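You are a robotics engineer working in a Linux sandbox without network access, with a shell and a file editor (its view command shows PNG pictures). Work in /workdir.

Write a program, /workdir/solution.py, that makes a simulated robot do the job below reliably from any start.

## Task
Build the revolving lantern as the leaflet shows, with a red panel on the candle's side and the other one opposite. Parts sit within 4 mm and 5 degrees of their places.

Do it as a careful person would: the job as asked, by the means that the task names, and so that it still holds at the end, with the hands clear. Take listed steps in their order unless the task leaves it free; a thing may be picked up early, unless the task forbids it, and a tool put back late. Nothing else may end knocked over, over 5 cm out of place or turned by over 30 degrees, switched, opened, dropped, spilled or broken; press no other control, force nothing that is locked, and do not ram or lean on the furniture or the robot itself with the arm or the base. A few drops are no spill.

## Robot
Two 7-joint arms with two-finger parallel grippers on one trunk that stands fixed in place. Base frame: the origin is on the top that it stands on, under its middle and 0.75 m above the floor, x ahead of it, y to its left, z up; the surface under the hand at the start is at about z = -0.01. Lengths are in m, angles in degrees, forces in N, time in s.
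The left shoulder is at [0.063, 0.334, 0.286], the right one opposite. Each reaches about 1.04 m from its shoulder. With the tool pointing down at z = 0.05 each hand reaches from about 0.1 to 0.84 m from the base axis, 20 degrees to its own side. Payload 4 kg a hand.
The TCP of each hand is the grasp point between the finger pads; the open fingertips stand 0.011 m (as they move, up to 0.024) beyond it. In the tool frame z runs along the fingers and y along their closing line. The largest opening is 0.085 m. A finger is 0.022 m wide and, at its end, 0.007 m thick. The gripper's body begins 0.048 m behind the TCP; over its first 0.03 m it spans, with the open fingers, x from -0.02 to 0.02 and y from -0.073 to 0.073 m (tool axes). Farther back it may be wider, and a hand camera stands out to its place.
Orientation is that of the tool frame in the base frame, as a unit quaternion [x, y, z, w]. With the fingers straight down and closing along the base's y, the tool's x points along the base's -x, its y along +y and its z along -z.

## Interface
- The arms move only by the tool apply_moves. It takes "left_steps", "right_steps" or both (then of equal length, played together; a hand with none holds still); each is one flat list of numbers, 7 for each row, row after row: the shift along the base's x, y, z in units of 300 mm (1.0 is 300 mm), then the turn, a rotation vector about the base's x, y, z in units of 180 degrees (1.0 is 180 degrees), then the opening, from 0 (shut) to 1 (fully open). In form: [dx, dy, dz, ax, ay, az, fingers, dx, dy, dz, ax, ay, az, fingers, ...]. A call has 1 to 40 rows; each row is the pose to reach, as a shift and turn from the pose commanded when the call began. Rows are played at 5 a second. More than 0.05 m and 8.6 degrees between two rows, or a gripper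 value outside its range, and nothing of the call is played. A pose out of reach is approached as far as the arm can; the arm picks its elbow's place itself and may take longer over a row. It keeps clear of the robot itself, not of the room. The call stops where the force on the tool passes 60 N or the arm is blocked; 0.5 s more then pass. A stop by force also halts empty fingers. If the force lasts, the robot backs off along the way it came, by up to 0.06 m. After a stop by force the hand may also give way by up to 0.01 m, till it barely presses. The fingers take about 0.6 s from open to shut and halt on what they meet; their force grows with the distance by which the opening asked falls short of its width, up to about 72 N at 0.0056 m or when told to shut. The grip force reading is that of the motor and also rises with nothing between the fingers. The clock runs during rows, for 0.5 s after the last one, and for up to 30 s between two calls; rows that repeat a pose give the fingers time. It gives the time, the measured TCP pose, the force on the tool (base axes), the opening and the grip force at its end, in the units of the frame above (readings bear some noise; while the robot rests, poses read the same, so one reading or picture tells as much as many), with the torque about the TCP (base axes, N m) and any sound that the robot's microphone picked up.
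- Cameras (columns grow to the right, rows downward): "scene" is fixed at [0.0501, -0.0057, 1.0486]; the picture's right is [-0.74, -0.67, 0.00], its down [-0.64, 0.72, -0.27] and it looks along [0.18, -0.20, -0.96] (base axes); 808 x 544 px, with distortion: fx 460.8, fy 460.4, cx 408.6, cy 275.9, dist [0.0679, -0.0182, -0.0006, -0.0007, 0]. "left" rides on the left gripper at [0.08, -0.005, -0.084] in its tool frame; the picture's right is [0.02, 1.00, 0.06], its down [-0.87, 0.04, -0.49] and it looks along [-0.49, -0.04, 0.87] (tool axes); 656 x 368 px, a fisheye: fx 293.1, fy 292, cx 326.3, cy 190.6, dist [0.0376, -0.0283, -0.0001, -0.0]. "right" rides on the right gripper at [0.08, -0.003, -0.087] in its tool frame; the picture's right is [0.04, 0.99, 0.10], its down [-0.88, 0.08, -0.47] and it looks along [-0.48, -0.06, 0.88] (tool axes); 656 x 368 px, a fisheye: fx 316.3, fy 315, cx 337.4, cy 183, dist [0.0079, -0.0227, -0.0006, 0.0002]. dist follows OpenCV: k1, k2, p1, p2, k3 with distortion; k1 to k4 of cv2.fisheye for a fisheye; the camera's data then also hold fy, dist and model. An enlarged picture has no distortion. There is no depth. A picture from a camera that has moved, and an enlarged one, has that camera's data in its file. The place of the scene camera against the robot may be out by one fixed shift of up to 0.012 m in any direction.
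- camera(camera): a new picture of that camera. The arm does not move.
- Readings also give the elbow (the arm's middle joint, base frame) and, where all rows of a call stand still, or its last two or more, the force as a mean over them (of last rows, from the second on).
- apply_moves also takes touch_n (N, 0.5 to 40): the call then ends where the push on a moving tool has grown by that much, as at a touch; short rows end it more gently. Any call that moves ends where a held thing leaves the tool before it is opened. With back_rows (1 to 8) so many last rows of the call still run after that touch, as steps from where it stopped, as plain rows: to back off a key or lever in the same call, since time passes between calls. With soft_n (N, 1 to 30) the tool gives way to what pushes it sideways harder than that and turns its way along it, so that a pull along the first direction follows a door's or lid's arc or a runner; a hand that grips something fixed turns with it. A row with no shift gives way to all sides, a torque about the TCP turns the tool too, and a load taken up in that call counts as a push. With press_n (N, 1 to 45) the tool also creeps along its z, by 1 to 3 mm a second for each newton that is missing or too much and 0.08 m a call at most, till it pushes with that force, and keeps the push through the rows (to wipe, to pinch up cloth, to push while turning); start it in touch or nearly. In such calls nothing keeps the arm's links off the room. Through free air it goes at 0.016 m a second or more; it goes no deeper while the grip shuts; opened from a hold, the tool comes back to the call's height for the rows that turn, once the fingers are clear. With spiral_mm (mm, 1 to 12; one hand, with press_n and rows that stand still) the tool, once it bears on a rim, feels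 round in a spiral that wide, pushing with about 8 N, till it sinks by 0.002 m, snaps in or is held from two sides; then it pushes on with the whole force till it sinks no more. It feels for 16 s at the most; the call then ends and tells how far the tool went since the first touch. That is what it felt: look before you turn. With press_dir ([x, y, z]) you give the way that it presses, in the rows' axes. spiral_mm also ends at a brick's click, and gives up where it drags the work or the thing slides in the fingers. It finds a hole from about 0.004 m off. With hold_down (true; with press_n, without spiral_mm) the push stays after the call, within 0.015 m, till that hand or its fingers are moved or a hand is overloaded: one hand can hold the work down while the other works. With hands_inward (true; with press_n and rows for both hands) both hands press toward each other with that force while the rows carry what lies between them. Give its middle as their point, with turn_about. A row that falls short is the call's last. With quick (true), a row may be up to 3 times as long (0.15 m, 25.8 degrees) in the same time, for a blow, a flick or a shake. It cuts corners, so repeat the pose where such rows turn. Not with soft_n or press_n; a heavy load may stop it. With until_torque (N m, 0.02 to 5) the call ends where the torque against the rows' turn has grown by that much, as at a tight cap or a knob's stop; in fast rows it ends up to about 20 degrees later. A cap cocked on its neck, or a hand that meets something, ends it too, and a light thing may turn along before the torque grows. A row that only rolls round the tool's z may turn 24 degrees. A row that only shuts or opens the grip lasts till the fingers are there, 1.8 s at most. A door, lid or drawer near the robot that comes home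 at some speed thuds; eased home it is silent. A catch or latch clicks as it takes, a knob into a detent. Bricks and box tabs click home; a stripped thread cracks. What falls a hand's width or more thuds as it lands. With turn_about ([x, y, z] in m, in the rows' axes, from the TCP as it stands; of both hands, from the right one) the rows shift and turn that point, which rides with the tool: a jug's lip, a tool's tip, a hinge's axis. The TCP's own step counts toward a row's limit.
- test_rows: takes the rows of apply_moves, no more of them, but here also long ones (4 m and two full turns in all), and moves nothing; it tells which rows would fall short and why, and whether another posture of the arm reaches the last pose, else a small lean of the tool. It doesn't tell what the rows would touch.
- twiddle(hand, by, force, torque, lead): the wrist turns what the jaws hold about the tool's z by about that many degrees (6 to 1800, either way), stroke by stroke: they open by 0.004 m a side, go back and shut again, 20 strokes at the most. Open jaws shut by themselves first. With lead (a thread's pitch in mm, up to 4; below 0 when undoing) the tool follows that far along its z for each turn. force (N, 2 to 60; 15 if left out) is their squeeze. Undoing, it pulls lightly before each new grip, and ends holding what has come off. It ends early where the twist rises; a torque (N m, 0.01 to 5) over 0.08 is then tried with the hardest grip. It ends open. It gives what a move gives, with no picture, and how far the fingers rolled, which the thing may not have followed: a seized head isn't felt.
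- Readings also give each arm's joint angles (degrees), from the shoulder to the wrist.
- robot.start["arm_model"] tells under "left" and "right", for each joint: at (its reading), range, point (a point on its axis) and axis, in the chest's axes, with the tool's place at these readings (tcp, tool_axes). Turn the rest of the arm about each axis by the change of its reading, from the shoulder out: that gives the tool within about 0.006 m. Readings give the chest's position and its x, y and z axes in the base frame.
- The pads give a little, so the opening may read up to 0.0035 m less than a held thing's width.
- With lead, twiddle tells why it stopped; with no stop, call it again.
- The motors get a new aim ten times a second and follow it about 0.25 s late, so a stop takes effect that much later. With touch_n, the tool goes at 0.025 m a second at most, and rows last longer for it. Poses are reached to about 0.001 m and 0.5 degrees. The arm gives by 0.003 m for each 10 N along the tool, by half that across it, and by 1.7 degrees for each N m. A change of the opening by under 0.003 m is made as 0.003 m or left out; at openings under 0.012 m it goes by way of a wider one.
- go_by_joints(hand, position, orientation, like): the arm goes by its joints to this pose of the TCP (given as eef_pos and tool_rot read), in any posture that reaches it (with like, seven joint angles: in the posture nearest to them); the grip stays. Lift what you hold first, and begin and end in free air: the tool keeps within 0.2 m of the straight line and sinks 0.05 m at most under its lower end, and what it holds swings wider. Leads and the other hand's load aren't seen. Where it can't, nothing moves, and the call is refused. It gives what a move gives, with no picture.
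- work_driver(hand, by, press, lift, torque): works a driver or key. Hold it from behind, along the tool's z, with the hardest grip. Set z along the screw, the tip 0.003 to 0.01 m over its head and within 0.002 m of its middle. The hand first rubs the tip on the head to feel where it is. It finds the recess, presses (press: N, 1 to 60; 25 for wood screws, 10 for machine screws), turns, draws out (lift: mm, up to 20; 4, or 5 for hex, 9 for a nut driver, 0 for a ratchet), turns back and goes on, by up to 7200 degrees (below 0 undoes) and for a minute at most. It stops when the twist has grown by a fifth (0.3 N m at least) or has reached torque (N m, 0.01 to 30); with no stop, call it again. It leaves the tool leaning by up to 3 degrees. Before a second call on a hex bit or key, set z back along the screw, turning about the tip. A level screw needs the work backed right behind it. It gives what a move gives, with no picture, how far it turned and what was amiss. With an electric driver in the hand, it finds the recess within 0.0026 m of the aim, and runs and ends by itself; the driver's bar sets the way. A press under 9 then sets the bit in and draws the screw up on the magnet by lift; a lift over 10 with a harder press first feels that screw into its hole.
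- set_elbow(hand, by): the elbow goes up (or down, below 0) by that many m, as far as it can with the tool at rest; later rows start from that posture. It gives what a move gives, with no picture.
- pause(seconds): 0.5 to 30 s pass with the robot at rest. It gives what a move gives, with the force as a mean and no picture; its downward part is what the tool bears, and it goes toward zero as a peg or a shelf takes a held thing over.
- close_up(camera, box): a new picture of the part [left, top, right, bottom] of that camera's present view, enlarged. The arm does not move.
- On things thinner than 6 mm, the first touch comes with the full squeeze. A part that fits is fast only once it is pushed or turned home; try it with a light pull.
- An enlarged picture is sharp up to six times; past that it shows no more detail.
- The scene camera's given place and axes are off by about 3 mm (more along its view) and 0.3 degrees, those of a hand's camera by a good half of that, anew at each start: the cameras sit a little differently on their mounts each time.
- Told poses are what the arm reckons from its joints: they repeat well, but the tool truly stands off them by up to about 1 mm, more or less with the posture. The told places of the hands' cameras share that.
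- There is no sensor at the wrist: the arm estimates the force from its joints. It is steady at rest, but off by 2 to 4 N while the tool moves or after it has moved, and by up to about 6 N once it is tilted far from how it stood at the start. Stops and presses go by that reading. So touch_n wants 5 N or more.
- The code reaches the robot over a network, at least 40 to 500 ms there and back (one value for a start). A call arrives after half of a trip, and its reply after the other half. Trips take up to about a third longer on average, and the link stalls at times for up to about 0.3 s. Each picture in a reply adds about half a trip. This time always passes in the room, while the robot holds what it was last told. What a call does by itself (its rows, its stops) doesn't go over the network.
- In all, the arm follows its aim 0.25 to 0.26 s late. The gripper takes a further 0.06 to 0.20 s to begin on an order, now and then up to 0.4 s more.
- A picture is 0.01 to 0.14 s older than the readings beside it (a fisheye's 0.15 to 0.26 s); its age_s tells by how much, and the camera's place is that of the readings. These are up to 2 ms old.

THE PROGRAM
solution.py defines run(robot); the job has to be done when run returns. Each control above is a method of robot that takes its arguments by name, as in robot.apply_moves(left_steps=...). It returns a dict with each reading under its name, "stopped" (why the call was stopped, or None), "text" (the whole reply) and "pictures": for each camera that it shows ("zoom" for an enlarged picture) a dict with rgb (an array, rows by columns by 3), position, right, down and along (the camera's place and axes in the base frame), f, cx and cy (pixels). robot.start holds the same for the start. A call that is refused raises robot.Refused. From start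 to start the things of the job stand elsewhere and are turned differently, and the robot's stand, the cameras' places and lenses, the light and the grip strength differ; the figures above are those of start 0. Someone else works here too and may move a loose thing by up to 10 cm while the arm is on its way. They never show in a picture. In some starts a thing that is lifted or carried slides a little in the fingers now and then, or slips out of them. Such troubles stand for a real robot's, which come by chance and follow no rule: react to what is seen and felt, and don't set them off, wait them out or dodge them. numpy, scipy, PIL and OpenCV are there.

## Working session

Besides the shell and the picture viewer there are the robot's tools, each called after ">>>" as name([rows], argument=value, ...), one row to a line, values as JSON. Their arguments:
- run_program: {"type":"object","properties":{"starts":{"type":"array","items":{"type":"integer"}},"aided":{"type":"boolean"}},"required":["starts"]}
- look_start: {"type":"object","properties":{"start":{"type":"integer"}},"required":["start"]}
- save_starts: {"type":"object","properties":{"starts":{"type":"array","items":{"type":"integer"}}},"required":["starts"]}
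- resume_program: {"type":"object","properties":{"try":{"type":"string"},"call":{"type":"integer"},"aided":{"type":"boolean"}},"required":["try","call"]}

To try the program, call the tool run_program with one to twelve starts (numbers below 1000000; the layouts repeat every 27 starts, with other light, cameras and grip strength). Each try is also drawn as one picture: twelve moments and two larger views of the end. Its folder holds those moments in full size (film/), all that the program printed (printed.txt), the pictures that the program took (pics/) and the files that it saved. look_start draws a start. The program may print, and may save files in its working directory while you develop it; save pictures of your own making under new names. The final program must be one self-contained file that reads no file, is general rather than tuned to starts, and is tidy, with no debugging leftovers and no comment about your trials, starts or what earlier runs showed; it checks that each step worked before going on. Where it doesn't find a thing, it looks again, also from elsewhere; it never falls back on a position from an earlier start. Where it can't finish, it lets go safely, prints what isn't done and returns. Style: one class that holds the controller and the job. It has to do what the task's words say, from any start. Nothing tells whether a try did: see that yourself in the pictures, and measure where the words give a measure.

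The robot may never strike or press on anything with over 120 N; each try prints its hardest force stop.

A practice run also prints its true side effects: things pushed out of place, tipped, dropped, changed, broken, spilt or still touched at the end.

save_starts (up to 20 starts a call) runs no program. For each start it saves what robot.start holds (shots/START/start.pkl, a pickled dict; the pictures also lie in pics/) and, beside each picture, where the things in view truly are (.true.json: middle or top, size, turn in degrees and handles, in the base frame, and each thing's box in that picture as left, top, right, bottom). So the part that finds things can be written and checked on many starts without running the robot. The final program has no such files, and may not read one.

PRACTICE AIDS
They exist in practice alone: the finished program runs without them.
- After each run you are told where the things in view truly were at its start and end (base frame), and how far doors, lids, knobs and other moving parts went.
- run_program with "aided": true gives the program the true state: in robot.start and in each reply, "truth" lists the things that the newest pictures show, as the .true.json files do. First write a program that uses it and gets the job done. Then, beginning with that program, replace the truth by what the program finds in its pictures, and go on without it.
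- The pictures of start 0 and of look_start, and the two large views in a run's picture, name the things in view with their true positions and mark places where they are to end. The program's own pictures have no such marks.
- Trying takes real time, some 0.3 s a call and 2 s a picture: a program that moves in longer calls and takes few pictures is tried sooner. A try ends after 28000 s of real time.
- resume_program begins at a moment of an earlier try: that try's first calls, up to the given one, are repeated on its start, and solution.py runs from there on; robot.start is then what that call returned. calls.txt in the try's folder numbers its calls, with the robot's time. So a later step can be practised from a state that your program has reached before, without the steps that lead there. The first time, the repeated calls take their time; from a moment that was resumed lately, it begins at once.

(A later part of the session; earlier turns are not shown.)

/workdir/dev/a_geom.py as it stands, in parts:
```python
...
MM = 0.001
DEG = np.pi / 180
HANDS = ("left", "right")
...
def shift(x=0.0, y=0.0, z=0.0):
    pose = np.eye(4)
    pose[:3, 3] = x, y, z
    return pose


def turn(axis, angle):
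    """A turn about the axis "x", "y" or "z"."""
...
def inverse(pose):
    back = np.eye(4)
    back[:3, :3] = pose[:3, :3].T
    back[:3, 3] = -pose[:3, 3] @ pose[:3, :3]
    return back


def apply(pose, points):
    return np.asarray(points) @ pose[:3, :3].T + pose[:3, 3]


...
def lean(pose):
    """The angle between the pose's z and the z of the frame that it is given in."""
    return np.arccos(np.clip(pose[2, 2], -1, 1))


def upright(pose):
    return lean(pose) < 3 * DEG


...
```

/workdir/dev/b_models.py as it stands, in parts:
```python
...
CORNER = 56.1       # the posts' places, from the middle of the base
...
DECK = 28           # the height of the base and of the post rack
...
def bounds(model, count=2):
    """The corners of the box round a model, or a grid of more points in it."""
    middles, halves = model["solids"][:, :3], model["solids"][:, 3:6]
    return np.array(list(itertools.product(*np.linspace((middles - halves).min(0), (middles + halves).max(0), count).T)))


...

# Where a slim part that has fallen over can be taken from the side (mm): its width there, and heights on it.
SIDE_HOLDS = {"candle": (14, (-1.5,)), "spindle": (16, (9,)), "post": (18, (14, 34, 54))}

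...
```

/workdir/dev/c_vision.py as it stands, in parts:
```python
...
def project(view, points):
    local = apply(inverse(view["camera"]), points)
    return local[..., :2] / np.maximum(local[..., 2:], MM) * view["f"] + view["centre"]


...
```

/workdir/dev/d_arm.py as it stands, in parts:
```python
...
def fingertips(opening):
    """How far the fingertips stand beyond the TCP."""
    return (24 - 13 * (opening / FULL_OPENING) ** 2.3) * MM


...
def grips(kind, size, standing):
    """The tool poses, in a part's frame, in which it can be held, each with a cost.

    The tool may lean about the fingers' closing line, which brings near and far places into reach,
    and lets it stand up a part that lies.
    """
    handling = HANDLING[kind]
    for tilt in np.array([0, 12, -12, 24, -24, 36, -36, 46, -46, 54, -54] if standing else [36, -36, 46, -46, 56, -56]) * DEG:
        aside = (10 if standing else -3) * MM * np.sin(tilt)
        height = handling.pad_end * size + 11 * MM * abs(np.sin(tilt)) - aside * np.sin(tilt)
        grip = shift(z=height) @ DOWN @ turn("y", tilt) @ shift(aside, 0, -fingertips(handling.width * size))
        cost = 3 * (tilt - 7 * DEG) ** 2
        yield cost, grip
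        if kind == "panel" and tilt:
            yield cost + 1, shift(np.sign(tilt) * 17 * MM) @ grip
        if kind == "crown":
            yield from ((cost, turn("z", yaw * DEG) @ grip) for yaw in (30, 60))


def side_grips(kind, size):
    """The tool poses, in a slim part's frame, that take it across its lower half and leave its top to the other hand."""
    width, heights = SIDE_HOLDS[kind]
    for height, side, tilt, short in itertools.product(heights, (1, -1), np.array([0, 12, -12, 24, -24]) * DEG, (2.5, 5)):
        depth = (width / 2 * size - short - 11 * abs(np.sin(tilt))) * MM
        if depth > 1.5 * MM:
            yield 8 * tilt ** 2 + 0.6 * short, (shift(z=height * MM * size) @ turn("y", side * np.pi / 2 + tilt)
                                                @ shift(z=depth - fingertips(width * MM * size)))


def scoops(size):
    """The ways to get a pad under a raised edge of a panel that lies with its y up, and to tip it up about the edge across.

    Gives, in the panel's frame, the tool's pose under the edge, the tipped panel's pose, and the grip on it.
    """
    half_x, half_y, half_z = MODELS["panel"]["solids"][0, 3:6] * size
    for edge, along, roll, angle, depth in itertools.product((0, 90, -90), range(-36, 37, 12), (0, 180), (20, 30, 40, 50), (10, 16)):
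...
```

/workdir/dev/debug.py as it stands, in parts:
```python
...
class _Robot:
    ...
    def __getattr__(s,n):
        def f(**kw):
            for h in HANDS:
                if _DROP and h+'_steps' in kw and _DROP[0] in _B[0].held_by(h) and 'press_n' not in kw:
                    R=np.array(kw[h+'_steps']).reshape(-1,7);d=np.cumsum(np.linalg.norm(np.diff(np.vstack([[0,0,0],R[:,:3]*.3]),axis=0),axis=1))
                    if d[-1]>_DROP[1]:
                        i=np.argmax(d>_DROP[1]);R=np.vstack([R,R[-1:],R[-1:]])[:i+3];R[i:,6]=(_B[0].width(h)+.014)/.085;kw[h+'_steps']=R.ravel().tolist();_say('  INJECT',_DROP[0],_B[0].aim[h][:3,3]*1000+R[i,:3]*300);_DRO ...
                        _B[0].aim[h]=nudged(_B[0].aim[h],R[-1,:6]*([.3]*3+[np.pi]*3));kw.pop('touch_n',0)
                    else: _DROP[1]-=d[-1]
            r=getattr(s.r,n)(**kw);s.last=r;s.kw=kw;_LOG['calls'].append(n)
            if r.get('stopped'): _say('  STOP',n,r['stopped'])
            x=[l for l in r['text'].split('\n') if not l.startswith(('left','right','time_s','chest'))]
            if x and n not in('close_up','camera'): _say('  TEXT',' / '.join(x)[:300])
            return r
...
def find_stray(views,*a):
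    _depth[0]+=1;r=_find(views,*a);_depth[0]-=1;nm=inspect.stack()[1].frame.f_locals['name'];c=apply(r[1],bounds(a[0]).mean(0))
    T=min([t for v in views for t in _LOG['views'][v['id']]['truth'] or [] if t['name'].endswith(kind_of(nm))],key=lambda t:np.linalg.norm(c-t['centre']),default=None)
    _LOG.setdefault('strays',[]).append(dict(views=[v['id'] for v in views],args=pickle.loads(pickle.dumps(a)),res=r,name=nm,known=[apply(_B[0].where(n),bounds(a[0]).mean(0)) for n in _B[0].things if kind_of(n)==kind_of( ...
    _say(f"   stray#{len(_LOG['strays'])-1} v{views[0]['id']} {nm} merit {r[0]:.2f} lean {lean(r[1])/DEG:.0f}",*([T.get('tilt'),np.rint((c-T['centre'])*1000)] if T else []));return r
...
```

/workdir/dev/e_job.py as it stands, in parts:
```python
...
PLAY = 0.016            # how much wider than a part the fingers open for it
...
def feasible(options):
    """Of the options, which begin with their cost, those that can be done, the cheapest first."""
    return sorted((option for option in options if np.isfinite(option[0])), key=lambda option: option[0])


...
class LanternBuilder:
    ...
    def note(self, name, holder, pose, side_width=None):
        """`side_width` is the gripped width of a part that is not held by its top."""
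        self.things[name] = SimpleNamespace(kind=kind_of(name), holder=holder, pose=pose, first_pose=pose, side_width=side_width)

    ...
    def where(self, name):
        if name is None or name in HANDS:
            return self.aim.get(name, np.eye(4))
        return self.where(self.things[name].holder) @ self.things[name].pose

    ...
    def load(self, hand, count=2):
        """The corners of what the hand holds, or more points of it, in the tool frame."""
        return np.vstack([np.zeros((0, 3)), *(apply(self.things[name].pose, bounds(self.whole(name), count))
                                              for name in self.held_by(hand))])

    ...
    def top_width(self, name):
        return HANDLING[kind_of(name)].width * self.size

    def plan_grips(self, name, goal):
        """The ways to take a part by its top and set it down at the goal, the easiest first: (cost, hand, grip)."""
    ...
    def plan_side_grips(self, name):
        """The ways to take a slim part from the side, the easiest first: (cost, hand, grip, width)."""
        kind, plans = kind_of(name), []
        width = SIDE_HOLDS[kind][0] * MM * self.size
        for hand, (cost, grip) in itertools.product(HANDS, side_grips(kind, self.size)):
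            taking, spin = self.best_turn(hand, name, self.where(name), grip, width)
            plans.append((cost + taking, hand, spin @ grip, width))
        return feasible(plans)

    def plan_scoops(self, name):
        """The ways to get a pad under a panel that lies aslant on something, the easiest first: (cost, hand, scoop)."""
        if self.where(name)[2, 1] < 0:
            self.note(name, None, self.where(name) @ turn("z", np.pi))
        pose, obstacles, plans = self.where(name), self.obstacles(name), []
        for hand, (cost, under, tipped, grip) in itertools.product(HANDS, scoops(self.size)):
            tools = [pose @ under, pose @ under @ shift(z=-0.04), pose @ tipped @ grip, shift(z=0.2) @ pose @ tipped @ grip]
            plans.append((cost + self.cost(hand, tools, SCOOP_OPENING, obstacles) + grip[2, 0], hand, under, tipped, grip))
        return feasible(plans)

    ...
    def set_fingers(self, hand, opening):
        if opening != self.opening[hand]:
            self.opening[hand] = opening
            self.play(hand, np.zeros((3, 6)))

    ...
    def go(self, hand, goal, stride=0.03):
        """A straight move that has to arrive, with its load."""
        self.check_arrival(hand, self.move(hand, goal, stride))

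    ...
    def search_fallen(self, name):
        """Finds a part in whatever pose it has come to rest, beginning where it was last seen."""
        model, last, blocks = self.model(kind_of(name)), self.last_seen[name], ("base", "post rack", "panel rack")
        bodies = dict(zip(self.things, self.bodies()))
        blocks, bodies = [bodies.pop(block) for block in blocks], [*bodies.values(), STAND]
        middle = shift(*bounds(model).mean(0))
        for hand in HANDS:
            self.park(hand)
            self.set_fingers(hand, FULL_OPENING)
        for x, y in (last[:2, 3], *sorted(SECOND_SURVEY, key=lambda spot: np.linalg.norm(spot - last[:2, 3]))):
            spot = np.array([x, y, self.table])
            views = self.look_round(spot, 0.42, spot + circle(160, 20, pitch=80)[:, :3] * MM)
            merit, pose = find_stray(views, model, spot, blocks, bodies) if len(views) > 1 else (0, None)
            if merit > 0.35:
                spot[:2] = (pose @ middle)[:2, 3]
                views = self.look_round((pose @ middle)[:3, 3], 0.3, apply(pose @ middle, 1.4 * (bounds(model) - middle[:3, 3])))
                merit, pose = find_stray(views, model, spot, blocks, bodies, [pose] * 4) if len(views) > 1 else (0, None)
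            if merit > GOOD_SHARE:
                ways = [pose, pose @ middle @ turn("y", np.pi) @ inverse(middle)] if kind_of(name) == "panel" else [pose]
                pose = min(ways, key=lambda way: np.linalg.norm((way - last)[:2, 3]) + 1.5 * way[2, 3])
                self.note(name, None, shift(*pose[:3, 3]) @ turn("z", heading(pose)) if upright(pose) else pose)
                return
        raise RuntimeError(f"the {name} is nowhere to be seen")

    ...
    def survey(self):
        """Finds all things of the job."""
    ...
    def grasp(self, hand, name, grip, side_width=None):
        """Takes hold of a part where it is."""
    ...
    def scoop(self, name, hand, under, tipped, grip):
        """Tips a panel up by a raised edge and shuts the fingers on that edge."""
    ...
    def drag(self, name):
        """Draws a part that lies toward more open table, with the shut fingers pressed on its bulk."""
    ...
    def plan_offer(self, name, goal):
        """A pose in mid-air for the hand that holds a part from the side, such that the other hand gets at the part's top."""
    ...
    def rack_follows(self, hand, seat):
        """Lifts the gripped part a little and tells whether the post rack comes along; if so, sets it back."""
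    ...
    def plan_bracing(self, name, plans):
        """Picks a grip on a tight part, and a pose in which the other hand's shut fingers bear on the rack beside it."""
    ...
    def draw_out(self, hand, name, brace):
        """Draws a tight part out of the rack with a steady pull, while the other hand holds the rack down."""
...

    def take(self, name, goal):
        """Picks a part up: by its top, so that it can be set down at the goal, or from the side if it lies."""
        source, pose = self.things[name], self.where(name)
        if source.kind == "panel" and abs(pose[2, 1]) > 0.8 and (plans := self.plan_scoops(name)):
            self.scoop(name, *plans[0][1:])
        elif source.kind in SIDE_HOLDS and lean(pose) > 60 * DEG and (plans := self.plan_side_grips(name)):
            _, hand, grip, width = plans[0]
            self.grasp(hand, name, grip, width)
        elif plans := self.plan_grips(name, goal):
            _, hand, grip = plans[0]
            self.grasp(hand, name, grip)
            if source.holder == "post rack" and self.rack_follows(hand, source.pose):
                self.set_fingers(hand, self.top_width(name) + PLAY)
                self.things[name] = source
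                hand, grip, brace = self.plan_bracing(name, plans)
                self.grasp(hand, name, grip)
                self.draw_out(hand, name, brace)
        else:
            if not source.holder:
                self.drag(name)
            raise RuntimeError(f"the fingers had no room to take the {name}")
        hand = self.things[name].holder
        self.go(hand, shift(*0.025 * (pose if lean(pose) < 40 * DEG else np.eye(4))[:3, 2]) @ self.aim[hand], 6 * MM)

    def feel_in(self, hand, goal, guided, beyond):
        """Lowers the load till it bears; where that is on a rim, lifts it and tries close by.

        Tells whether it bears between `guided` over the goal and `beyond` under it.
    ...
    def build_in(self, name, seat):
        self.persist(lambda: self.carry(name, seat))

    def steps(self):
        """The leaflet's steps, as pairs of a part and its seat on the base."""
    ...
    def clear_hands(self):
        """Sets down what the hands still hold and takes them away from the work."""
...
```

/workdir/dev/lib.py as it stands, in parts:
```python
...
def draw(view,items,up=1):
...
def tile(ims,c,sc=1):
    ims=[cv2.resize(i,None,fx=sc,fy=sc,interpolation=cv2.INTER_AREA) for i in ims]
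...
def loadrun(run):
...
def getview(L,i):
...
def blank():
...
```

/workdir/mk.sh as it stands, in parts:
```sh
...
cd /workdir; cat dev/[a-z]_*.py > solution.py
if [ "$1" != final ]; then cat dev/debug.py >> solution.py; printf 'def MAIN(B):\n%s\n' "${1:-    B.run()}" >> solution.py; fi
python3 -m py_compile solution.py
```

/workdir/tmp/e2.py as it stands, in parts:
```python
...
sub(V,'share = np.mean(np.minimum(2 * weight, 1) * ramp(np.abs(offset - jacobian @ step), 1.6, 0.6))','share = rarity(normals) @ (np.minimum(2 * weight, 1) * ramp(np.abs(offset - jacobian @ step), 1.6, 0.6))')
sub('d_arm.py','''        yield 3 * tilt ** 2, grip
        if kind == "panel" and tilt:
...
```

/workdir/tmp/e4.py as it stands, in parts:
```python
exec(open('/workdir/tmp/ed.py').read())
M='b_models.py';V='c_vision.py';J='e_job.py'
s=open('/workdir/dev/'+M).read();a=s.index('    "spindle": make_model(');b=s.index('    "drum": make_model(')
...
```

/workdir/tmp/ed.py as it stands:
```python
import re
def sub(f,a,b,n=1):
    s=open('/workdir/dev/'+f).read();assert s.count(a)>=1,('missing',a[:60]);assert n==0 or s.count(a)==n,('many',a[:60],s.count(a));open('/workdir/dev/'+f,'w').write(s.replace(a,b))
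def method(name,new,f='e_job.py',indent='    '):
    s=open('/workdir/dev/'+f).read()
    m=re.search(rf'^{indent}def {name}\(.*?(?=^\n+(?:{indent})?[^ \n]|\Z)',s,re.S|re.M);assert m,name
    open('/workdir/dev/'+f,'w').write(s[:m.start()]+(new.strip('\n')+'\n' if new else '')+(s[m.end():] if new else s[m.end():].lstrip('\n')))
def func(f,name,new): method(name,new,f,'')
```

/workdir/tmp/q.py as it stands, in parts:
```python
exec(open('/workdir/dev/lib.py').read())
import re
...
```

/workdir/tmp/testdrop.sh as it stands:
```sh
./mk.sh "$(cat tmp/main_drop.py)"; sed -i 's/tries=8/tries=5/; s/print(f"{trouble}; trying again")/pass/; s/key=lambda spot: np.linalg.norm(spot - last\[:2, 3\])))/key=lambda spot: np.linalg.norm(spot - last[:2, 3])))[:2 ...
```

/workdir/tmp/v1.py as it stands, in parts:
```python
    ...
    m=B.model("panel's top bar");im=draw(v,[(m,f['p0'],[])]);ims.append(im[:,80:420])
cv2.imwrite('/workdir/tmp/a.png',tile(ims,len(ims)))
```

```bash
cd /workdir && cat > tmp/v2.py <<'EOF'
exec(open('/workdir/dev/lib.py').read())
ims=[]
for a in sys.argv[1].split(','):
    r,i=a.split(':');L=loadrun(r);S=L['strays'][int(i)];rack=S['args'][2][2][1]
    T=[t for t in L['views'][S['views'][0]]['truth'] if t['name'].endswith('panel')]
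    print(a,[(np.rint(apply(inverse(rack),t['centre'])*1000/L['views'][-1]['size']).astype(int).tolist(),t.get('tilt')) for t in T])
    for k in S['views']:
        v=getview(L,k);px=project(v,apply(rack,(0,0,.05)));h=int(.13*v['f']/np.linalg.norm(v['camera'][:3,3]-rack[:3,3]))
        im=cv2.getRectSubPix(draw(v,[]),(2*h,2*h),tuple(map(float,px)));im=cv2.resize(im,(260,260),interpolation=cv2.INTER_AREA);cv2.putText(im,a[9:],(3,14),0,0.5,(0,255,255),1);ims.append(im)
    while len(ims)%3: ims.append(0*ims[0])
cv2.imwrite('/workdir/tmp/a.png',tile(ims,6))
EOF
python3 tmp/v2.py 023_start56:0,023_start56:13,023_start62:0,023_start59:0,023_start66:0,023_start66:2,023_start54:0,023_start54:2
```

```text
023_start56:0 [([-1, 22, 58], 3), ([-1, 1, 71], 23), ([-1, -60, 58], 0), ([-1, 59, 58], 2)]
023_start56:13 [([-1, 23, 58], 3), ([-1, 3, 70], 25), ([-1, -24, 62], 44), ([-1, 59, 58], 3)]
023_start62:0 [([0, 59, 59], 0), ([0, -41, 71], 24), ([1, -20, 59], 3), ([1, 19, 59], 0)]
023_start59:0 [([-2, -19, 59], 3), ([-1, 20, 59], 1), ([-1, 59, 59], 0), ([-2, -40, 72], 24)]
023_start66:0 [([3, 17, 69], 13), ([0, 40, 71], 23), ([1, -59, 59], 3), ([1, -20, 69], 13)]
023_start66:2 [([2, 17, 69], 13), ([-2, 40, 71], 23), ([0, -61, 59], 0), ([0, -20, 69], 13)]
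023_start54:0 [([5, 20, 69], 12), ([1, -59, 60], 3), ([1, 59, 60], 0), ([2, -19, 60], 2)]
023_start54:2 [([-1, 20, 60], 0), ([-1, -59, 60], 3), ([15, 124, 17], 104), ([0, -21, 60], 0)]
```

View /workdir/tmp/a.png

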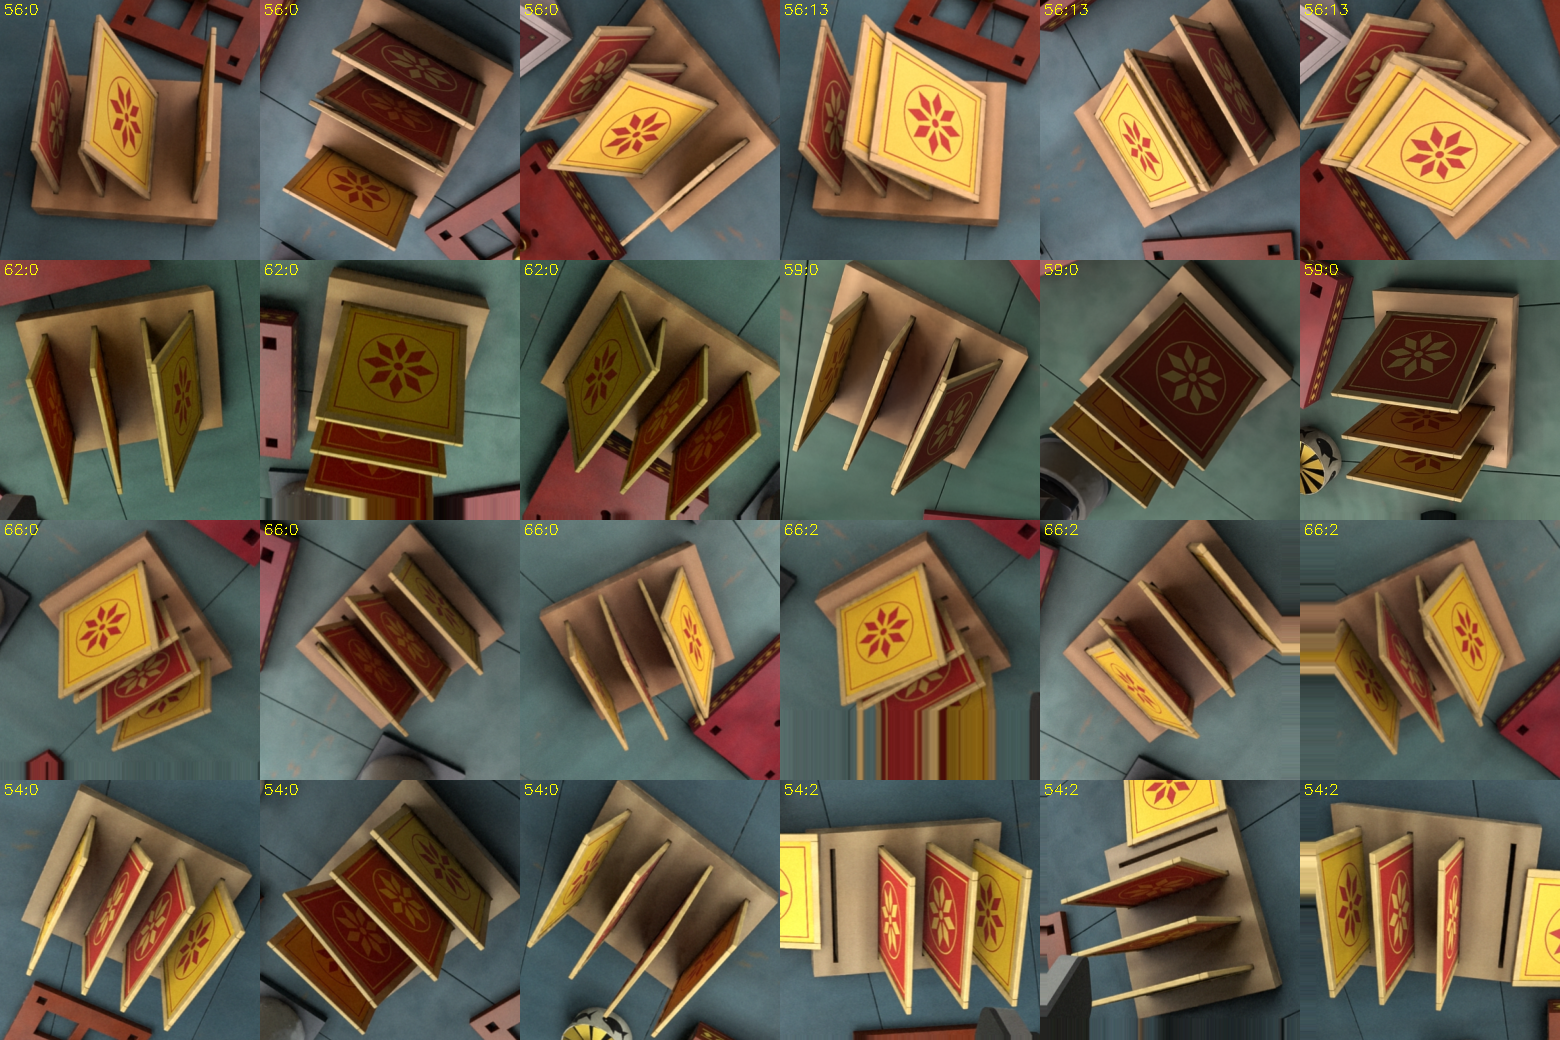

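```bash
cd /workdir && cat > tmp/e1.py <<'EOF'
exec(open('/workdir/tmp/ed.py').read())
sub('b_models.py','''# Where a slim part that has fallen over can be taken from the side (mm): its width there, and heights on it.
SIDE_HOLDS = {"candle": (14, (-1.5,)), "spindle": (16, (9,)), "post": (18, (14, 34, 54))}''',
'''# Where a part that has fallen over can be taken from the side (mm): its width there, and heights on it.
SIDE_HOLDS = {"candle": (14, (-1.5,)), "spindle": (16, (9,)), "post": (18, (14, 34, 54)), "panel": (3.6, (30, 50))}''')
func('d_arm.py','side_grips','''
def side_grips(kind, size):
    """The tool poses, in a part's frame, that take it by its lower half and leave its top to the other hand."""
    width, heights = SIDE_HOLDS[kind]
    for height, side in itertools.product(heights, (1, -1)):
        across = shift(z=height * MM * size) @ turn("y", side * np.pi / 2)
        tips = shift(z=-fingertips(width * MM * size))
        if kind == "panel":
            for tilt in np.array([0, 20, 35, 50]) * DEG:
                yield tilt, across @ shift(z=-43 * MM * size) @ turn("y", side * tilt) @ shift(z=4 * MM) @ tips
            continue
        for tilt, short in itertools.product(np.array([0, 12, -12, 24, -24]) * DEG, (2.5, 5)):
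            depth = (width / 2 * size - short - 11 * abs(np.sin(tilt))) * MM
            if depth > 1.5 * MM:
                yield 8 * tilt ** 2 + 0.6 * short, across @ turn("y", tilt) @ shift(z=depth) @ tips
''')
sub('d_arm.py','''        if kind == "crown":
''','''        if kind == "panel" and abs(tilt) < 15 * DEG:
            yield cost + 12, shift(z=17 * MM * size) @ grip
        if kind == "crown":
''')
sub('e_job.py','''        middle = shift(*bounds(model).mean(0))
        for hand in HANDS:''','''        middle, home = shift(*bounds(model).mean(0)), self.where(self.homes[name].holder) @ self.homes[name].pose
        leaning = [home @ shift(z=min(abs(angle), 20) * MM) @ turn("x", angle * DEG) for angle in (12, -12, 23, -23, 42, -42)]
        for hand in HANDS:''')
sub('e_job.py','find_stray(views, model, spot, blocks, bodies) if','find_stray(views, model, spot, blocks, bodies, leaning) if')
method('take','''
    def take(self, name, goal):
        """Picks a part up: by its top, so that it can be set down at the goal, else by an edge or from the side."""
        source, pose = self.things[name], self.where(name)
        top_plans = self.plan_grips(name, goal)
        awkward = not source.holder and (lean(pose) > 60 * DEG or not top_plans)
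        if awkward and source.kind in SIDE_HOLDS and not upright(pose) and (plans := self.plan_side_grips(name)):
            _, hand, grip, width = plans[0]
            self.grasp(hand, name, grip, width)
        elif awkward and source.kind == "panel" and abs(pose[2, 1]) > 0.7 and (plans := self.plan_scoops(name)):
            self.scoop(name, *plans[0][1:])
        elif top_plans:
            _, hand, grip = top_plans[0]
            self.grasp(hand, name, grip)
            if source.holder == "post rack" and self.rack_follows(hand, source.pose):
                self.set_fingers(hand, self.top_width(name) + PLAY)
                self.things[name] = source
                hand, grip, brace = self.plan_bracing(name, top_plans)
                self.grasp(hand, name, grip)
                self.draw_out(hand, name, brace)
        else:
            if not source.holder:
                self.drag(name)
            raise RuntimeError(f"the fingers had no room to take the {name}")
        hand = self.things[name].holder
        self.go(hand, shift(*0.025 * (pose if lean(pose) < 40 * DEG else np.eye(4))[:3, 2]) @ self.aim[hand], 6 * MM)
''')
sub('e_job.py','''        if self.where(name)[2, 1] < 0:
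            self.note(name, None, self.where(name) @ turn("z", np.pi))
''','')
sub('e_job.py','''                pose = min(ways, key=lambda way: np.linalg.norm((way - last)[:2, 3]) + 1.5 * way[2, 3])
''','''                pose = min(ways, key=lambda way: np.linalg.norm((way - last)[:2, 3]) + 1.5 * way[2, 3])
                pose = pose @ turn("z", np.pi * (pose[2, 1] < 0))
''')
sub('e_job.py','"""The ways to take a slim part from the side','"""The ways to take a part from the side')
EOF
python3 tmp/e1.py
cat > tmp/f.py <<'EOF'
exec(open('/workdir/dev/lib.py').read())
for a in sys.argv[1].split(','):
    r,i,st=a.split(':');L=loadrun(r);S=L['strays'][int(i)];B=blank();B.__dict__.update(pickle.load(open(f'/workdir/runs/{r}/state_{st}.pkl','rb')));n=S['name']
    home=S['args'][2][2][1]@B.homes[n].pose;g=[home @ shift(z=min(abs(angle), 20) * MM) @ turn("x", angle * DEG) for angle in (12, -12, 23, -23, 42, -42)]
    V=[getview(L,k) for k in S['views']];m,P=find_stray(V,*S['args'][:4],g);mid=shift(*bounds(S['args'][0]).mean(0));c=(P@mid)[:3,3]
    if P[2,2]<0: P=P@mid@turn('y',np.pi)@inverse(mid)
    T=min([t for t in V[0]['truth'] if t['name'].endswith('panel')],key=lambda t:np.linalg.norm(c-t['centre']))
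    seat=dict(B.steps())[n] if len(B.things)==len(B.homes) else B.seat(0,CORNER,DECK);B.note(n,None,P)
    print(a,round(m,2),round(lean(P)/DEG),T['tilt'],np.rint((c-T['centre'])*1000),'top',[(round(p[0],1),p[1]) for p in B.plan_grips(n,B.where('base')@seat)[:2]],'side',[(round(p[0],1),p[1]) for p in B.plan_side_grips(n)[:3]])
EOF
export OMP_NUM_THREADS=1 OPENBLAS_NUM_THREADS=1; (python3 tmp/f.py 023_start56:0:142,023_start62:0:31,023_start54:0:113 >tmp/h1.txt 2>&1 & python3 tmp/f.py 023_start59:0:32,023_start66:0:226,023_start54:2:180 > tmp/h2.txt 2>&1; wait); cat tmp/h1.txt tmp/h2.txt | sed 's/np.float64//g'
```

```text
023_start56:0:142 0.65 23 23 [ 0.  0. -0.] top [((17.1), 'right'), ((17.4), 'right')] side [((6.2), 'right'), ((6.5), 'left'), ((6.9), 'right')]
023_start62:0:31 0.8 24 24 [-0.  1.  1.] top [] side [((6.5), 'right'), ((7.1), 'right'), ((7.4), 'left')]
023_start54:0:113 0.7 12 12 [-0. -0. -1.] top [((1.2), 'right'), ((1.9), 'right')] side [((2.7), 'right'), ((3.1), 'right'), ((3.5), 'right')]
023_start59:0:32 0.92 24 24 [-1.  1. -1.] top [((16.9), 'left'), ((17.0), 'left')] side [((10.8), 'right'), ((11.2), 'right')]
023_start66:0:226 0.63 22 23 [ 1. -0.  3.] top [((16.1), 'right'), ((16.3), 'right')] side [((7.3), 'left'), ((8.3), 'right')]
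023_start54:2:180 0.67 76 104 [-1. -2. -4.] top [] side []
```

```bash
cd /workdir && cat > tmp/e1.py <<'EOF'
exec(open('/workdir/tmp/ed.py').read())
sub('d_arm.py','''        if kind == "panel" and abs(tilt) < 15 * DEG:
            yield cost + 12, shift(z=17 * MM * size) @ grip
''','')
EOF
python3 tmp/e1.py; cat > tmp/g.py <<'EOF'
exec(open('/workdir/dev/lib.py').read())
r,st=sys.argv[1].split(':');B=blank();B.__dict__.update(pickle.load(open(f'/workdir/runs/{r}/state_{st}.pkl','rb')));n='red panel 1';seat=dict(B.steps())[n]
cheapest=lambda o,t:[(feasible(o) or [[99]])[0][0]]
for h in HANDS:
    out=[]
    for c,g in side_grips('panel',B.size):
        B.note(n,h,inverse(g),.0036);out.append(round(B.plan_offer(n,B.where('base')@seat)))
    print(r,h,out)
EOF
export OMP_NUM_THREADS=1 OPENBLAS_NUM_THREADS=1; (python3 tmp/g.py 023_start56:32 >tmp/h1.txt 2>&1 & python3 tmp/g.py 025_start61:312 > tmp/h2.txt 2>&1; wait); cat tmp/h1.txt tmp/h2.txt
```

```text
023_start56 left [0, 0, 0, 0, 0, 0, 0, 1, 0, 0, 0, 0, 0, 0, 0, 1]
023_start56 right [0, 0, 0, 0, 0, 0, 0, 1, 0, 0, 0, 0, 0, 0, 0, 1]
025_start61 left [5, 5, 5, 5, 5, 5, 5, 6, 5, 5, 5, 5, 5, 5, 5, 6]
025_start61 right [5, 5, 5, 5, 5, 5, 5, 6, 5, 5, 5, 5, 5, 5, 5, 6]
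```

```bash
cd /workdir && python3 - <<'EOF'
exec(open('/workdir/tmp/ed.py').read())
sub('debug.py',"R[i:,6]=(_B[0].width(h)+.014)/.085;","R[i:,6]=(_B[0].width(h)+.014)/.085;R[max(i-1,0):,:3]+=_B[0].aim[h][:3,1]*sum(_DROP[2:])/.3;")
EOF
cat > tmp/main_drop.py <<'EOF'
    B.survey();rng=np.random.default_rng(int(B.size*1e7))
    for name,seat in list(B.steps())[3:-1]:
        if 'panel' in name: _DROP[:]=[name,rng.uniform(0.06,0.16),rng.choice((-1,1))*rng.uniform(.002,.004)]
        try: B.build_in(name,seat)
        except RuntimeError as e:
            print(name,e);_DROP.clear();B.clear_hands()
    B.clear_hands()
EOF
bash tmp/testdrop.sh
```

```text
(no output)
```

>>> run_program(starts=[39,64,65,81,86,89], aided=true)

```text
start 39: the simulator could not run this start; take another

start 64: the simulator could not run this start; take another

start 65: the simulator could not run this start; take another

start 81: the simulator could not run this start; take another

start 86: the simulator could not run this start; take another

start 89: the simulator could not run this start; take another
```

```bash
cd /workdir && df -h /workdir /tmp | cat && du -sh runs && ls -d runs/026* 2>&1 | head; ls -la runs/026_start39 2>/dev/null | head; free -m; ps -eo pid,etime,rss,cmd --sort=-rss | head -5 | cut -c1-150; tail -12 solution.py; python3 -c "import solution; print('imports')"
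```

```text
Filesystem      Size  Used Avail Use% Mounted on
/dev/vda        252G  7.0G   75G   9% /
/dev/vda        252G  7.0G   75G   9% /
5.6G	runs
runs/026_start39
runs/026_start64
runs/026_start81
runs/026_start86
total 1884
drwxr-xr-x  4 agent agent   4096 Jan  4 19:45 .
drwxr-xr-x 83 agent agent   4096 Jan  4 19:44 ..
drwxr-xr-x  2 agent agent   4096 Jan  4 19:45 .link
-rw-r--r--  1 agent agent    806 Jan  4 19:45 log.txt
drwxr-xr-x  2 agent agent   4096 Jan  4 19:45 pics
-rw-r--r--  1 agent agent      0 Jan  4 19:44 printed.txt
-rw-r--r--  1 agent agent 102626 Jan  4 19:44 solution.py
-rw-r--r--  1 agent agent 589993 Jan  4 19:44 v0.png
-rw-r--r--  1 agent agent 605695 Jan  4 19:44 v1.png
               total        used        free      shared  buff/cache   available
Mem:            3984         331        3524          13         371        3652
Swap:              0           0           0
  PID     ELAPSED   RSS CMD
    1    06:02:54 13764 /process_api --firecracker-init --addr 0.0.0.0:2024 --max-ws-buffer-size 32768 --block-local-connections --log-vsock-port 5002
  450    06:02:50  5412 bash /dev/fd/3
 7133       00:00  3936 ps -eo pid,etime,rss,cmd --sort=-rss
    try: MAIN(B)
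    except Exception: print(traceback.format_exc()[-120:]);_say(traceback.format_exc())
    _LOG['lens']={h:{k:v for k,v in p.items() if k!='rgb'} for h,p in B.lens.items()};_LOG['mount']=B.mount;_LOG['told']=B.told_mount
    pickle.dump(_LOG,open('log.pkl','wb'));print('real',round(time.time()-_T0),'cpu',round(time.process_time()))
def MAIN(B):
    B.survey();rng=np.random.default_rng(int(B.size*1e7))
    for name,seat in list(B.steps())[3:-1]:
        if 'panel' in name: _DROP[:]=[name,rng.uniform(0.06,0.16),rng.choice((-1,1))*rng.uniform(.002,.004)]
        try: B.build_in(name,seat)
        except RuntimeError as e:
            print(name,e);_DROP.clear();B.clear_hands()
    B.clear_hands()
imports
```

>>> run_program(starts=[91,92,93,108,113,116], aided=true)

```text
start 91: the program ran to its end; ended at 1092 s after 521 calls; force stops 0; side effects: none; picture: runs/027_start91/film.png
truly, at the start (base frame, m): lantern base middle [0.261, -0.212, 0.02], turned -92.0 degrees; lantern post middle [0.111, -0.134, 0.083], turned -95.0 degrees; lantern post middle [0.13, 0.076, 0.083], turned 178.0 degrees; lantern post middle [0.121, -0.029, 0.083], turned 177.0 degrees; lantern post middle [0.116, -0.081, 0.083], turned 85.0 degrees; spindle middle [0.125, 0.023, 0.054], turned 128.0 degrees; short candle middle [0.429, 0.0, 0.016], turned 2.0 degrees; fish drum middle [0.347, 0.165, 0.028], turned -33.0 degrees; red panel middle [0.282, -0.426, 0.061], turned 73.0 degrees; yellow panel middle [0.323, -0.438, 0.061], turned 73.0 degrees; yellow panel middle [0.2, -0.401, 0.061], turned 73.0 degrees; red panel middle [0.24, -0.413, 0.061], turned 73.0 degrees; lantern crown middle [0.239, -0.669, 0.021], turned -151.0 degrees; stack of craft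 paper middle [0.495, -0.683, 0.006], turned -136.0 degrees; leaflet middle [0.548, -0.276, 0.124], turned -92.0 degrees; mosquito coil box middle [0.705, 0.065, 0.057], turned -88.0 degrees
truly, at the end (base frame, m): lantern base middle [0.261, -0.212, 0.02], turned -92.0 degrees; lantern post middle [0.322, -0.156, 0.083], turned 178.0 degrees; lantern post middle [0.199, -0.268, 0.083], turned 178.0 degrees; lantern post middle [0.041, -0.053, 0.009], turned -111.0 degrees; lantern post middle [0.317, -0.273, 0.083], turned -2.0 degrees; spindle middle [0.124, 0.023, 0.054], turned 128.0 degrees; short candle middle [0.429, 0.0, 0.016], turned 2.0 degrees; fish drum middle [0.347, 0.165, 0.028], turned -33.0 degrees; red panel middle [0.266, -0.421, 0.061], turned 72.0 degrees; yellow panel middle [0.262, -0.154, 0.086], turned 178.0 degrees; yellow panel middle [0.26, -0.27, 0.086], turned 178.0 degrees; red panel middle [0.244, -0.42, 0.076], turned 72.0 degrees; lantern crown middle [0.239, -0.669, 0.021], turned -151.0 degrees; panel rack middle [0.243, -0.415, 0.012], turned -108.0 degrees; stack of craft paper middle [0.495, -0.683, 0.006], turned -136.0 degrees
post 2 the post 2 is nowhere to be seen
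real 1161 cpu 169

start 92: the program ran to its end; ended at 1158 s after 544 calls; force stops 0; side effects: none; picture: runs/027_start92/film.png
truly, at the start (base frame, m): lantern base middle [0.191, -0.171, 0.016], turned 115.0 degrees; lantern post middle [0.146, 0.215, 0.078], turned -16.0 degrees; lantern post middle [0.134, 0.165, 0.078], turned 73.0 degrees; lantern post middle [0.1, 0.015, 0.078], turned 77.0 degrees; lantern post middle [0.112, 0.065, 0.078], turned -107.0 degrees; spindle middle [0.123, 0.115, 0.05], turned 135.0 degrees; short candle middle [0.256, 0.007, 0.013], turned -133.0 degrees; fish drum middle [0.3, 0.189, 0.024], turned 24.0 degrees; red panel middle [0.324, -0.367, 0.056], turned -88.0 degrees; yellow panel middle [0.283, -0.369, 0.056], turned -88.0 degrees; yellow panel middle [0.366, -0.366, 0.056], turned 92.0 degrees; red panel middle [0.405, -0.365, 0.056], turned 92.0 degrees; lantern crown middle [0.111, -0.637, 0.017], turned -144.0 degrees; leaflet middle [0.498, -0.017, 0.121], turned -89.0 degrees; panel rack middle [0.345, -0.367, 0.009], turned -88.0 degrees; stack of craft paper middle [0.654, -0.629, 0.002], turned -89.0 degrees
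truly, at the end (base frame, m): lantern base middle [0.191, -0.171, 0.016], turned 115.0 degrees; lantern post middle [0.163, -0.247, 0.078], turned -155.0 degrees; lantern post middle [0.115, -0.143, 0.078], turned -153.0 degrees; lantern post middle [0.219, -0.095, 0.078], turned 25.0 degrees; lantern post middle [0.267, -0.199, 0.078], turned -155.0 degrees; spindle middle [0.123, 0.113, 0.05], turned 135.0 degrees; short candle middle [0.256, 0.007, 0.013], turned -133.0 degrees; fish drum middle [0.3, 0.189, 0.024], turned 24.0 degrees; red panel middle [0.38, -0.287, 0.019], turned -33.0 degrees; yellow panel middle [0.216, -0.222, 0.08], turned 25.0 degrees; yellow panel middle [0.167, -0.118, 0.08], turned 25.0 degrees; red panel middle [0.243, -0.147, 0.08], turned 115.0 degrees; lantern crown middle [0.111, -0.637, 0.017], turned -144.0 degrees; panel rack middle [0.342, -0.367, 0.009], turned -89.0 degrees
real 1280 cpu 155

start 93: the program ran to its end; ended at 1182 s after 528 calls; force stops 0; side effects: none; picture: runs/027_start93/film.png
truly, at the start (base frame, m): lantern base middle [0.183, -0.061, 0.01], turned -87.0 degrees; lantern post middle [0.263, 0.344, 0.066], turned 84.0 degrees; lantern post middle [0.254, 0.252, 0.066], turned 177.0 degrees; lantern post middle [0.244, 0.159, 0.066], turned -96.0 degrees; lantern post middle [0.249, 0.205, 0.066], turned 84.0 degrees; spindle middle [0.258, 0.298, 0.04], turned 139.0 degrees; short candle middle [0.015, 0.234, 0.007], turned -13.0 degrees; fish drum middle [0.365, 0.167, 0.017], turned 171.0 degrees; red panel middle [0.204, -0.235, 0.046], turned -109.0 degrees; yellow panel middle [0.169, -0.223, 0.046], turned -109.0 degrees; yellow panel middle [0.273, -0.259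, 0.046], turned 71.0 degrees; red panel middle [0.24, -0.247, 0.046], turned 71.0 degrees; lantern crown middle [0.284, -0.533, 0.01], turned -104.0 degrees; leaflet middle [0.575, -0.114, 0.123], turned -78.0 degrees; stack of craft paper middle [0.542, -0.531, -0.002], turned -136.0 degrees; panel rack middle [0.221, -0.241, 0.003], turned -109.0 degrees
truly, at the end (base frame, m): lantern base middle [0.184, -0.061, 0.01], turned -88.0 degrees; lantern post middle [0.133, -0.115, 0.066], turned 92.0 degrees; lantern post middle [0.238, -0.111, 0.066], turned 91.0 degrees; lantern post middle [0.234, -0.007, 0.066], turned -88.0 degrees; lantern post middle [0.13, -0.011, 0.066], turned 2.0 degrees; spindle middle [0.258, 0.298, 0.04], turned 139.0 degrees; short candle middle [0.015, 0.234, 0.007], turned -13.0 degrees; fish drum middle [0.365, 0.167, 0.017], turned 171.0 degrees; red panel middle [0.193, -0.231, 0.054], turned -106.0 degrees; yellow panel middle [0.11, -0.221, 0.008], turned -107.0 degrees; yellow panel middle [0.182, -0.009, 0.068], turned -178.0 degrees; red panel middle [0.236, -0.059, 0.068], turned -88.0 degrees; lantern crown middle [0.284, -0.533, 0.01], turned -104.0 degrees
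red panel 1 the red panel 1 does not stand in the panel rack
yellow panel 1 the left hand did not get where it was sent
real 1286 cpu 124

start 108: the program ran to its end; ended at 1175 s after 591 calls; force stops 0; side effects: none; picture: runs/027_start108/film.png
truly, at the start (base frame, m): lantern base middle [0.136, -0.167, 0.011], turned -94.0 degrees; lantern post middle [0.21, 0.192, 0.075], turned 179.0 degrees; lantern post middle [0.21, 0.138, 0.075], turned 178.0 degrees; lantern post middle [0.21, 0.085, 0.075], turned 90.0 degrees; lantern post middle [0.211, 0.032, 0.075], turned -1.0 degrees; spindle middle [0.211, -0.021, 0.046], turned 99.0 degrees; short candle middle [0.095, 0.013, 0.007], turned 166.0 degrees; fish drum middle [0.307, -0.17, 0.019], turned -19.0 degrees; red panel middle [0.277, -0.367, 0.052], turned 78.0 degrees; yellow panel middle [0.36, -0.386, 0.052], turned 78.0 degrees; yellow panel middle [0.236, -0.359, 0.052], turned -102.0 degrees; red panel middle [0.318, -0.377, 0.052], turned -102.0 degrees; lantern crown middle [0.279, -0.604, 0.012], turned -14.0 degrees; leaflet middle [0.58, -0.175, 0.12], turned -87.0 degrees; stack of craft paper middle [0.526, -0.623, -0.004], turned -71.0 degrees; mosquito coil box middle [0.697, 0.167, 0.053], turned -117.0 degrees
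truly, at the end (base frame, m): lantern base middle [0.136, -0.167, 0.011], turned -94.0 degrees; lantern post middle [0.072, -0.222, 0.075], turned -4.0 degrees; lantern post middle [0.191, -0.231, 0.075], turned -4.0 degrees; lantern post middle [0.081, -0.103, 0.075], turned 86.0 degrees; lantern post middle [0.199, -0.111, 0.075], turned -4.0 degrees; spindle middle [0.211, -0.021, 0.046], turned 99.0 degrees; short candle middle [0.095, 0.013, 0.007], turned 166.0 degrees; fish drum middle [0.307, -0.17, 0.019], turned -19.0 degrees; red panel middle [0.077, -0.163, 0.078], turned 86.0 degrees; yellow panel middle [0.14, -0.108, 0.078], turned 176.0 degrees; yellow panel middle [0.131, -0.227, 0.078], turned -4.0 degrees; red panel middle [0.196, -0.17, 0.078], turned 86.0 degrees; lantern crown middle [0.279, -0.604, 0.012], turned -14.0 degrees; stack of craft paper middle [0.526, -0.623, -0.004], turned -71.0 degrees; panel rack middle [0.242, -0.355, 0.003], turned -97.0 degrees
real 1251 cpu 177

start 113: the program ran to its end; ended at 1934 s after 714 calls; force stops 0; side effects: none; picture: runs/027_start113/film.png
truly, at the start (base frame, m): lantern base middle [0.309, 0.129, 0.01], turned -127.0 degrees; lantern post middle [0.237, 0.5, 0.072], turned 74.0 degrees; lantern post middle [0.223, 0.451, 0.072], turned -108.0 degrees; lantern post middle [0.209, 0.402, 0.072], turned 77.0 degrees; lantern post middle [0.181, 0.304, 0.072], turned 74.0 degrees; spindle middle [0.195, 0.353, 0.044], turned 2.0 degrees; short candle middle [0.419, 0.55, 0.007], turned -70.0 degrees; fish drum middle [0.134, 0.146, 0.019], turned -123.0 degrees; red panel middle [0.234, -0.06, 0.05], turned -103.0 degrees; yellow panel middle [0.194,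 -0.051, 0.05], turned 77.0 degrees; yellow panel middle [0.154, -0.041, 0.05], turned -103.0 degrees; red panel middle [0.274, -0.069, 0.05], turned 77.0 degrees; lantern crown middle [0.327, -0.288, 0.011], turned 96.0 degrees; stack of craft paper middle [0.629, 0.553, -0.003], turned -50.0 degrees; leaflet middle [0.594, 0.198, 0.116], turned -95.0 degrees; mosquito coil box middle [0.758, 0.471, 0.055], turned -134.0 degrees
truly, at the end (base frame, m): lantern base middle [0.309, 0.13, 0.01], turned -127.0 degrees; lantern post middle [0.32, 0.05, 0.072], turned -37.0 degrees; lantern post middle [0.229, 0.119, 0.072], turned 143.0 degrees; lantern post middle [0.389, 0.142, 0.072], turned 53.0 degrees; lantern post middle [0.297, 0.211, 0.072], turned -37.0 degrees; spindle middle [0.195, 0.353, 0.044], turned 2.0 degrees; short candle middle [0.419, 0.55, 0.007], turned -70.0 degrees; fish drum middle [0.134, 0.146, 0.019], turned -123.0 degrees; red panel middle [0.263, 0.164, 0.075], turned -127.0 degrees; yellow panel middle [0.275, 0.085, 0.075], turned 143.0 degrees; yellow panel middle [0.094, -0.057, 0.009], turned -114.0 degrees; red panel middle [0.355, 0.096, 0.075], turned 53.0 degrees; lantern crown middle [0.327, -0.288, 0.011], turned 96.0 degrees; post rack middle [0.209, 0.402, 0.005], turned -106.0 degrees
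yellow panel 2 the fingers had no room to take the yellow panel 2
real 2186 cpu 237

start 116: the program ran to its end; ended at 795 s after 386 calls; force stops 0; side effects: none; picture: runs/027_start116/film.png
truly, at the start (base frame, m): lantern base middle [0.245, -0.245, 0.014], turned -95.0 degrees; lantern post middle [0.229, 0.118, 0.079], turned 90.0 degrees; lantern post middle [0.23, 0.065, 0.079], turned 91.0 degrees; lantern post middle [0.231, 0.011, 0.079], turned 2.0 degrees; lantern post middle [0.231, -0.043, 0.079], turned -179.0 degrees; spindle middle [0.232, -0.096, 0.049], turned -108.0 degrees; short candle middle [0.134, 0.134, 0.011], turned 13.0 degrees; fish drum middle [0.415, -0.042, 0.022], turned -164.0 degrees; red panel middle [0.205, -0.41, 0.056], turned 80.0 degrees; yellow panel middle [0.332, -0.432, 0.056], turned 80.0 degrees; yellow panel middle [0.289, -0.425, 0.056], turned 80.0 degrees; red panel middle [0.249, -0.418, 0.056], turned 80.0 degrees; lantern crown middle [0.029, -0.559, 0.015], turned -72.0 degrees; stack of craft paper middle [0.498, -0.711, -0.001], turned -116.0 degrees; leaflet middle [0.518, -0.356, 0.12], turned -82.0 degrees; post rack middle [0.231, 0.011, 0.009], turned -89.0 degrees
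truly, at the end (base frame, m): lantern base middle [0.245, -0.245, 0.014], turned -95.0 degrees; lantern post middle [0.18, -0.3, 0.079], turned 175.0 degrees; lantern post middle [0.191, -0.18, 0.079], turned 85.0 degrees; lantern post middle [0.3, -0.311, 0.079], turned -95.0 degrees; lantern post middle [0.31, -0.191, 0.079], turned 175.0 degrees; spindle middle [0.232, -0.096, 0.049], turned -108.0 degrees; short candle middle [0.134, 0.134, 0.011], turned 13.0 degrees; fish drum middle [0.415, -0.042, 0.022], turned -164.0 degrees; red panel middle [0.226, -0.419, 0.07], turned 81.0 degrees; yellow panel middle [0.25, -0.186, 0.081], turned 175.0 degrees; yellow panel middle [0.289, -0.426, 0.056], turned 80.0 degrees; red panel middle [0.248, -0.417, 0.056], turned 80.0 degrees; lantern crown middle [0.029, -0.559, 0.015], turned -72.0 degrees; panel rack middle [0.267, -0.421, 0.006], turned -100.0 degrees; stack of craft paper middle [0.498, -0.711, -0.001], turned -116.0 degrees
yellow panel 1 the hands can't pass the yellow panel 1 between them
red panel 2 the fingers had no room to take the red panel 2
red panel 1 no hand reaches the red panel 1
real 868 cpu 143
```

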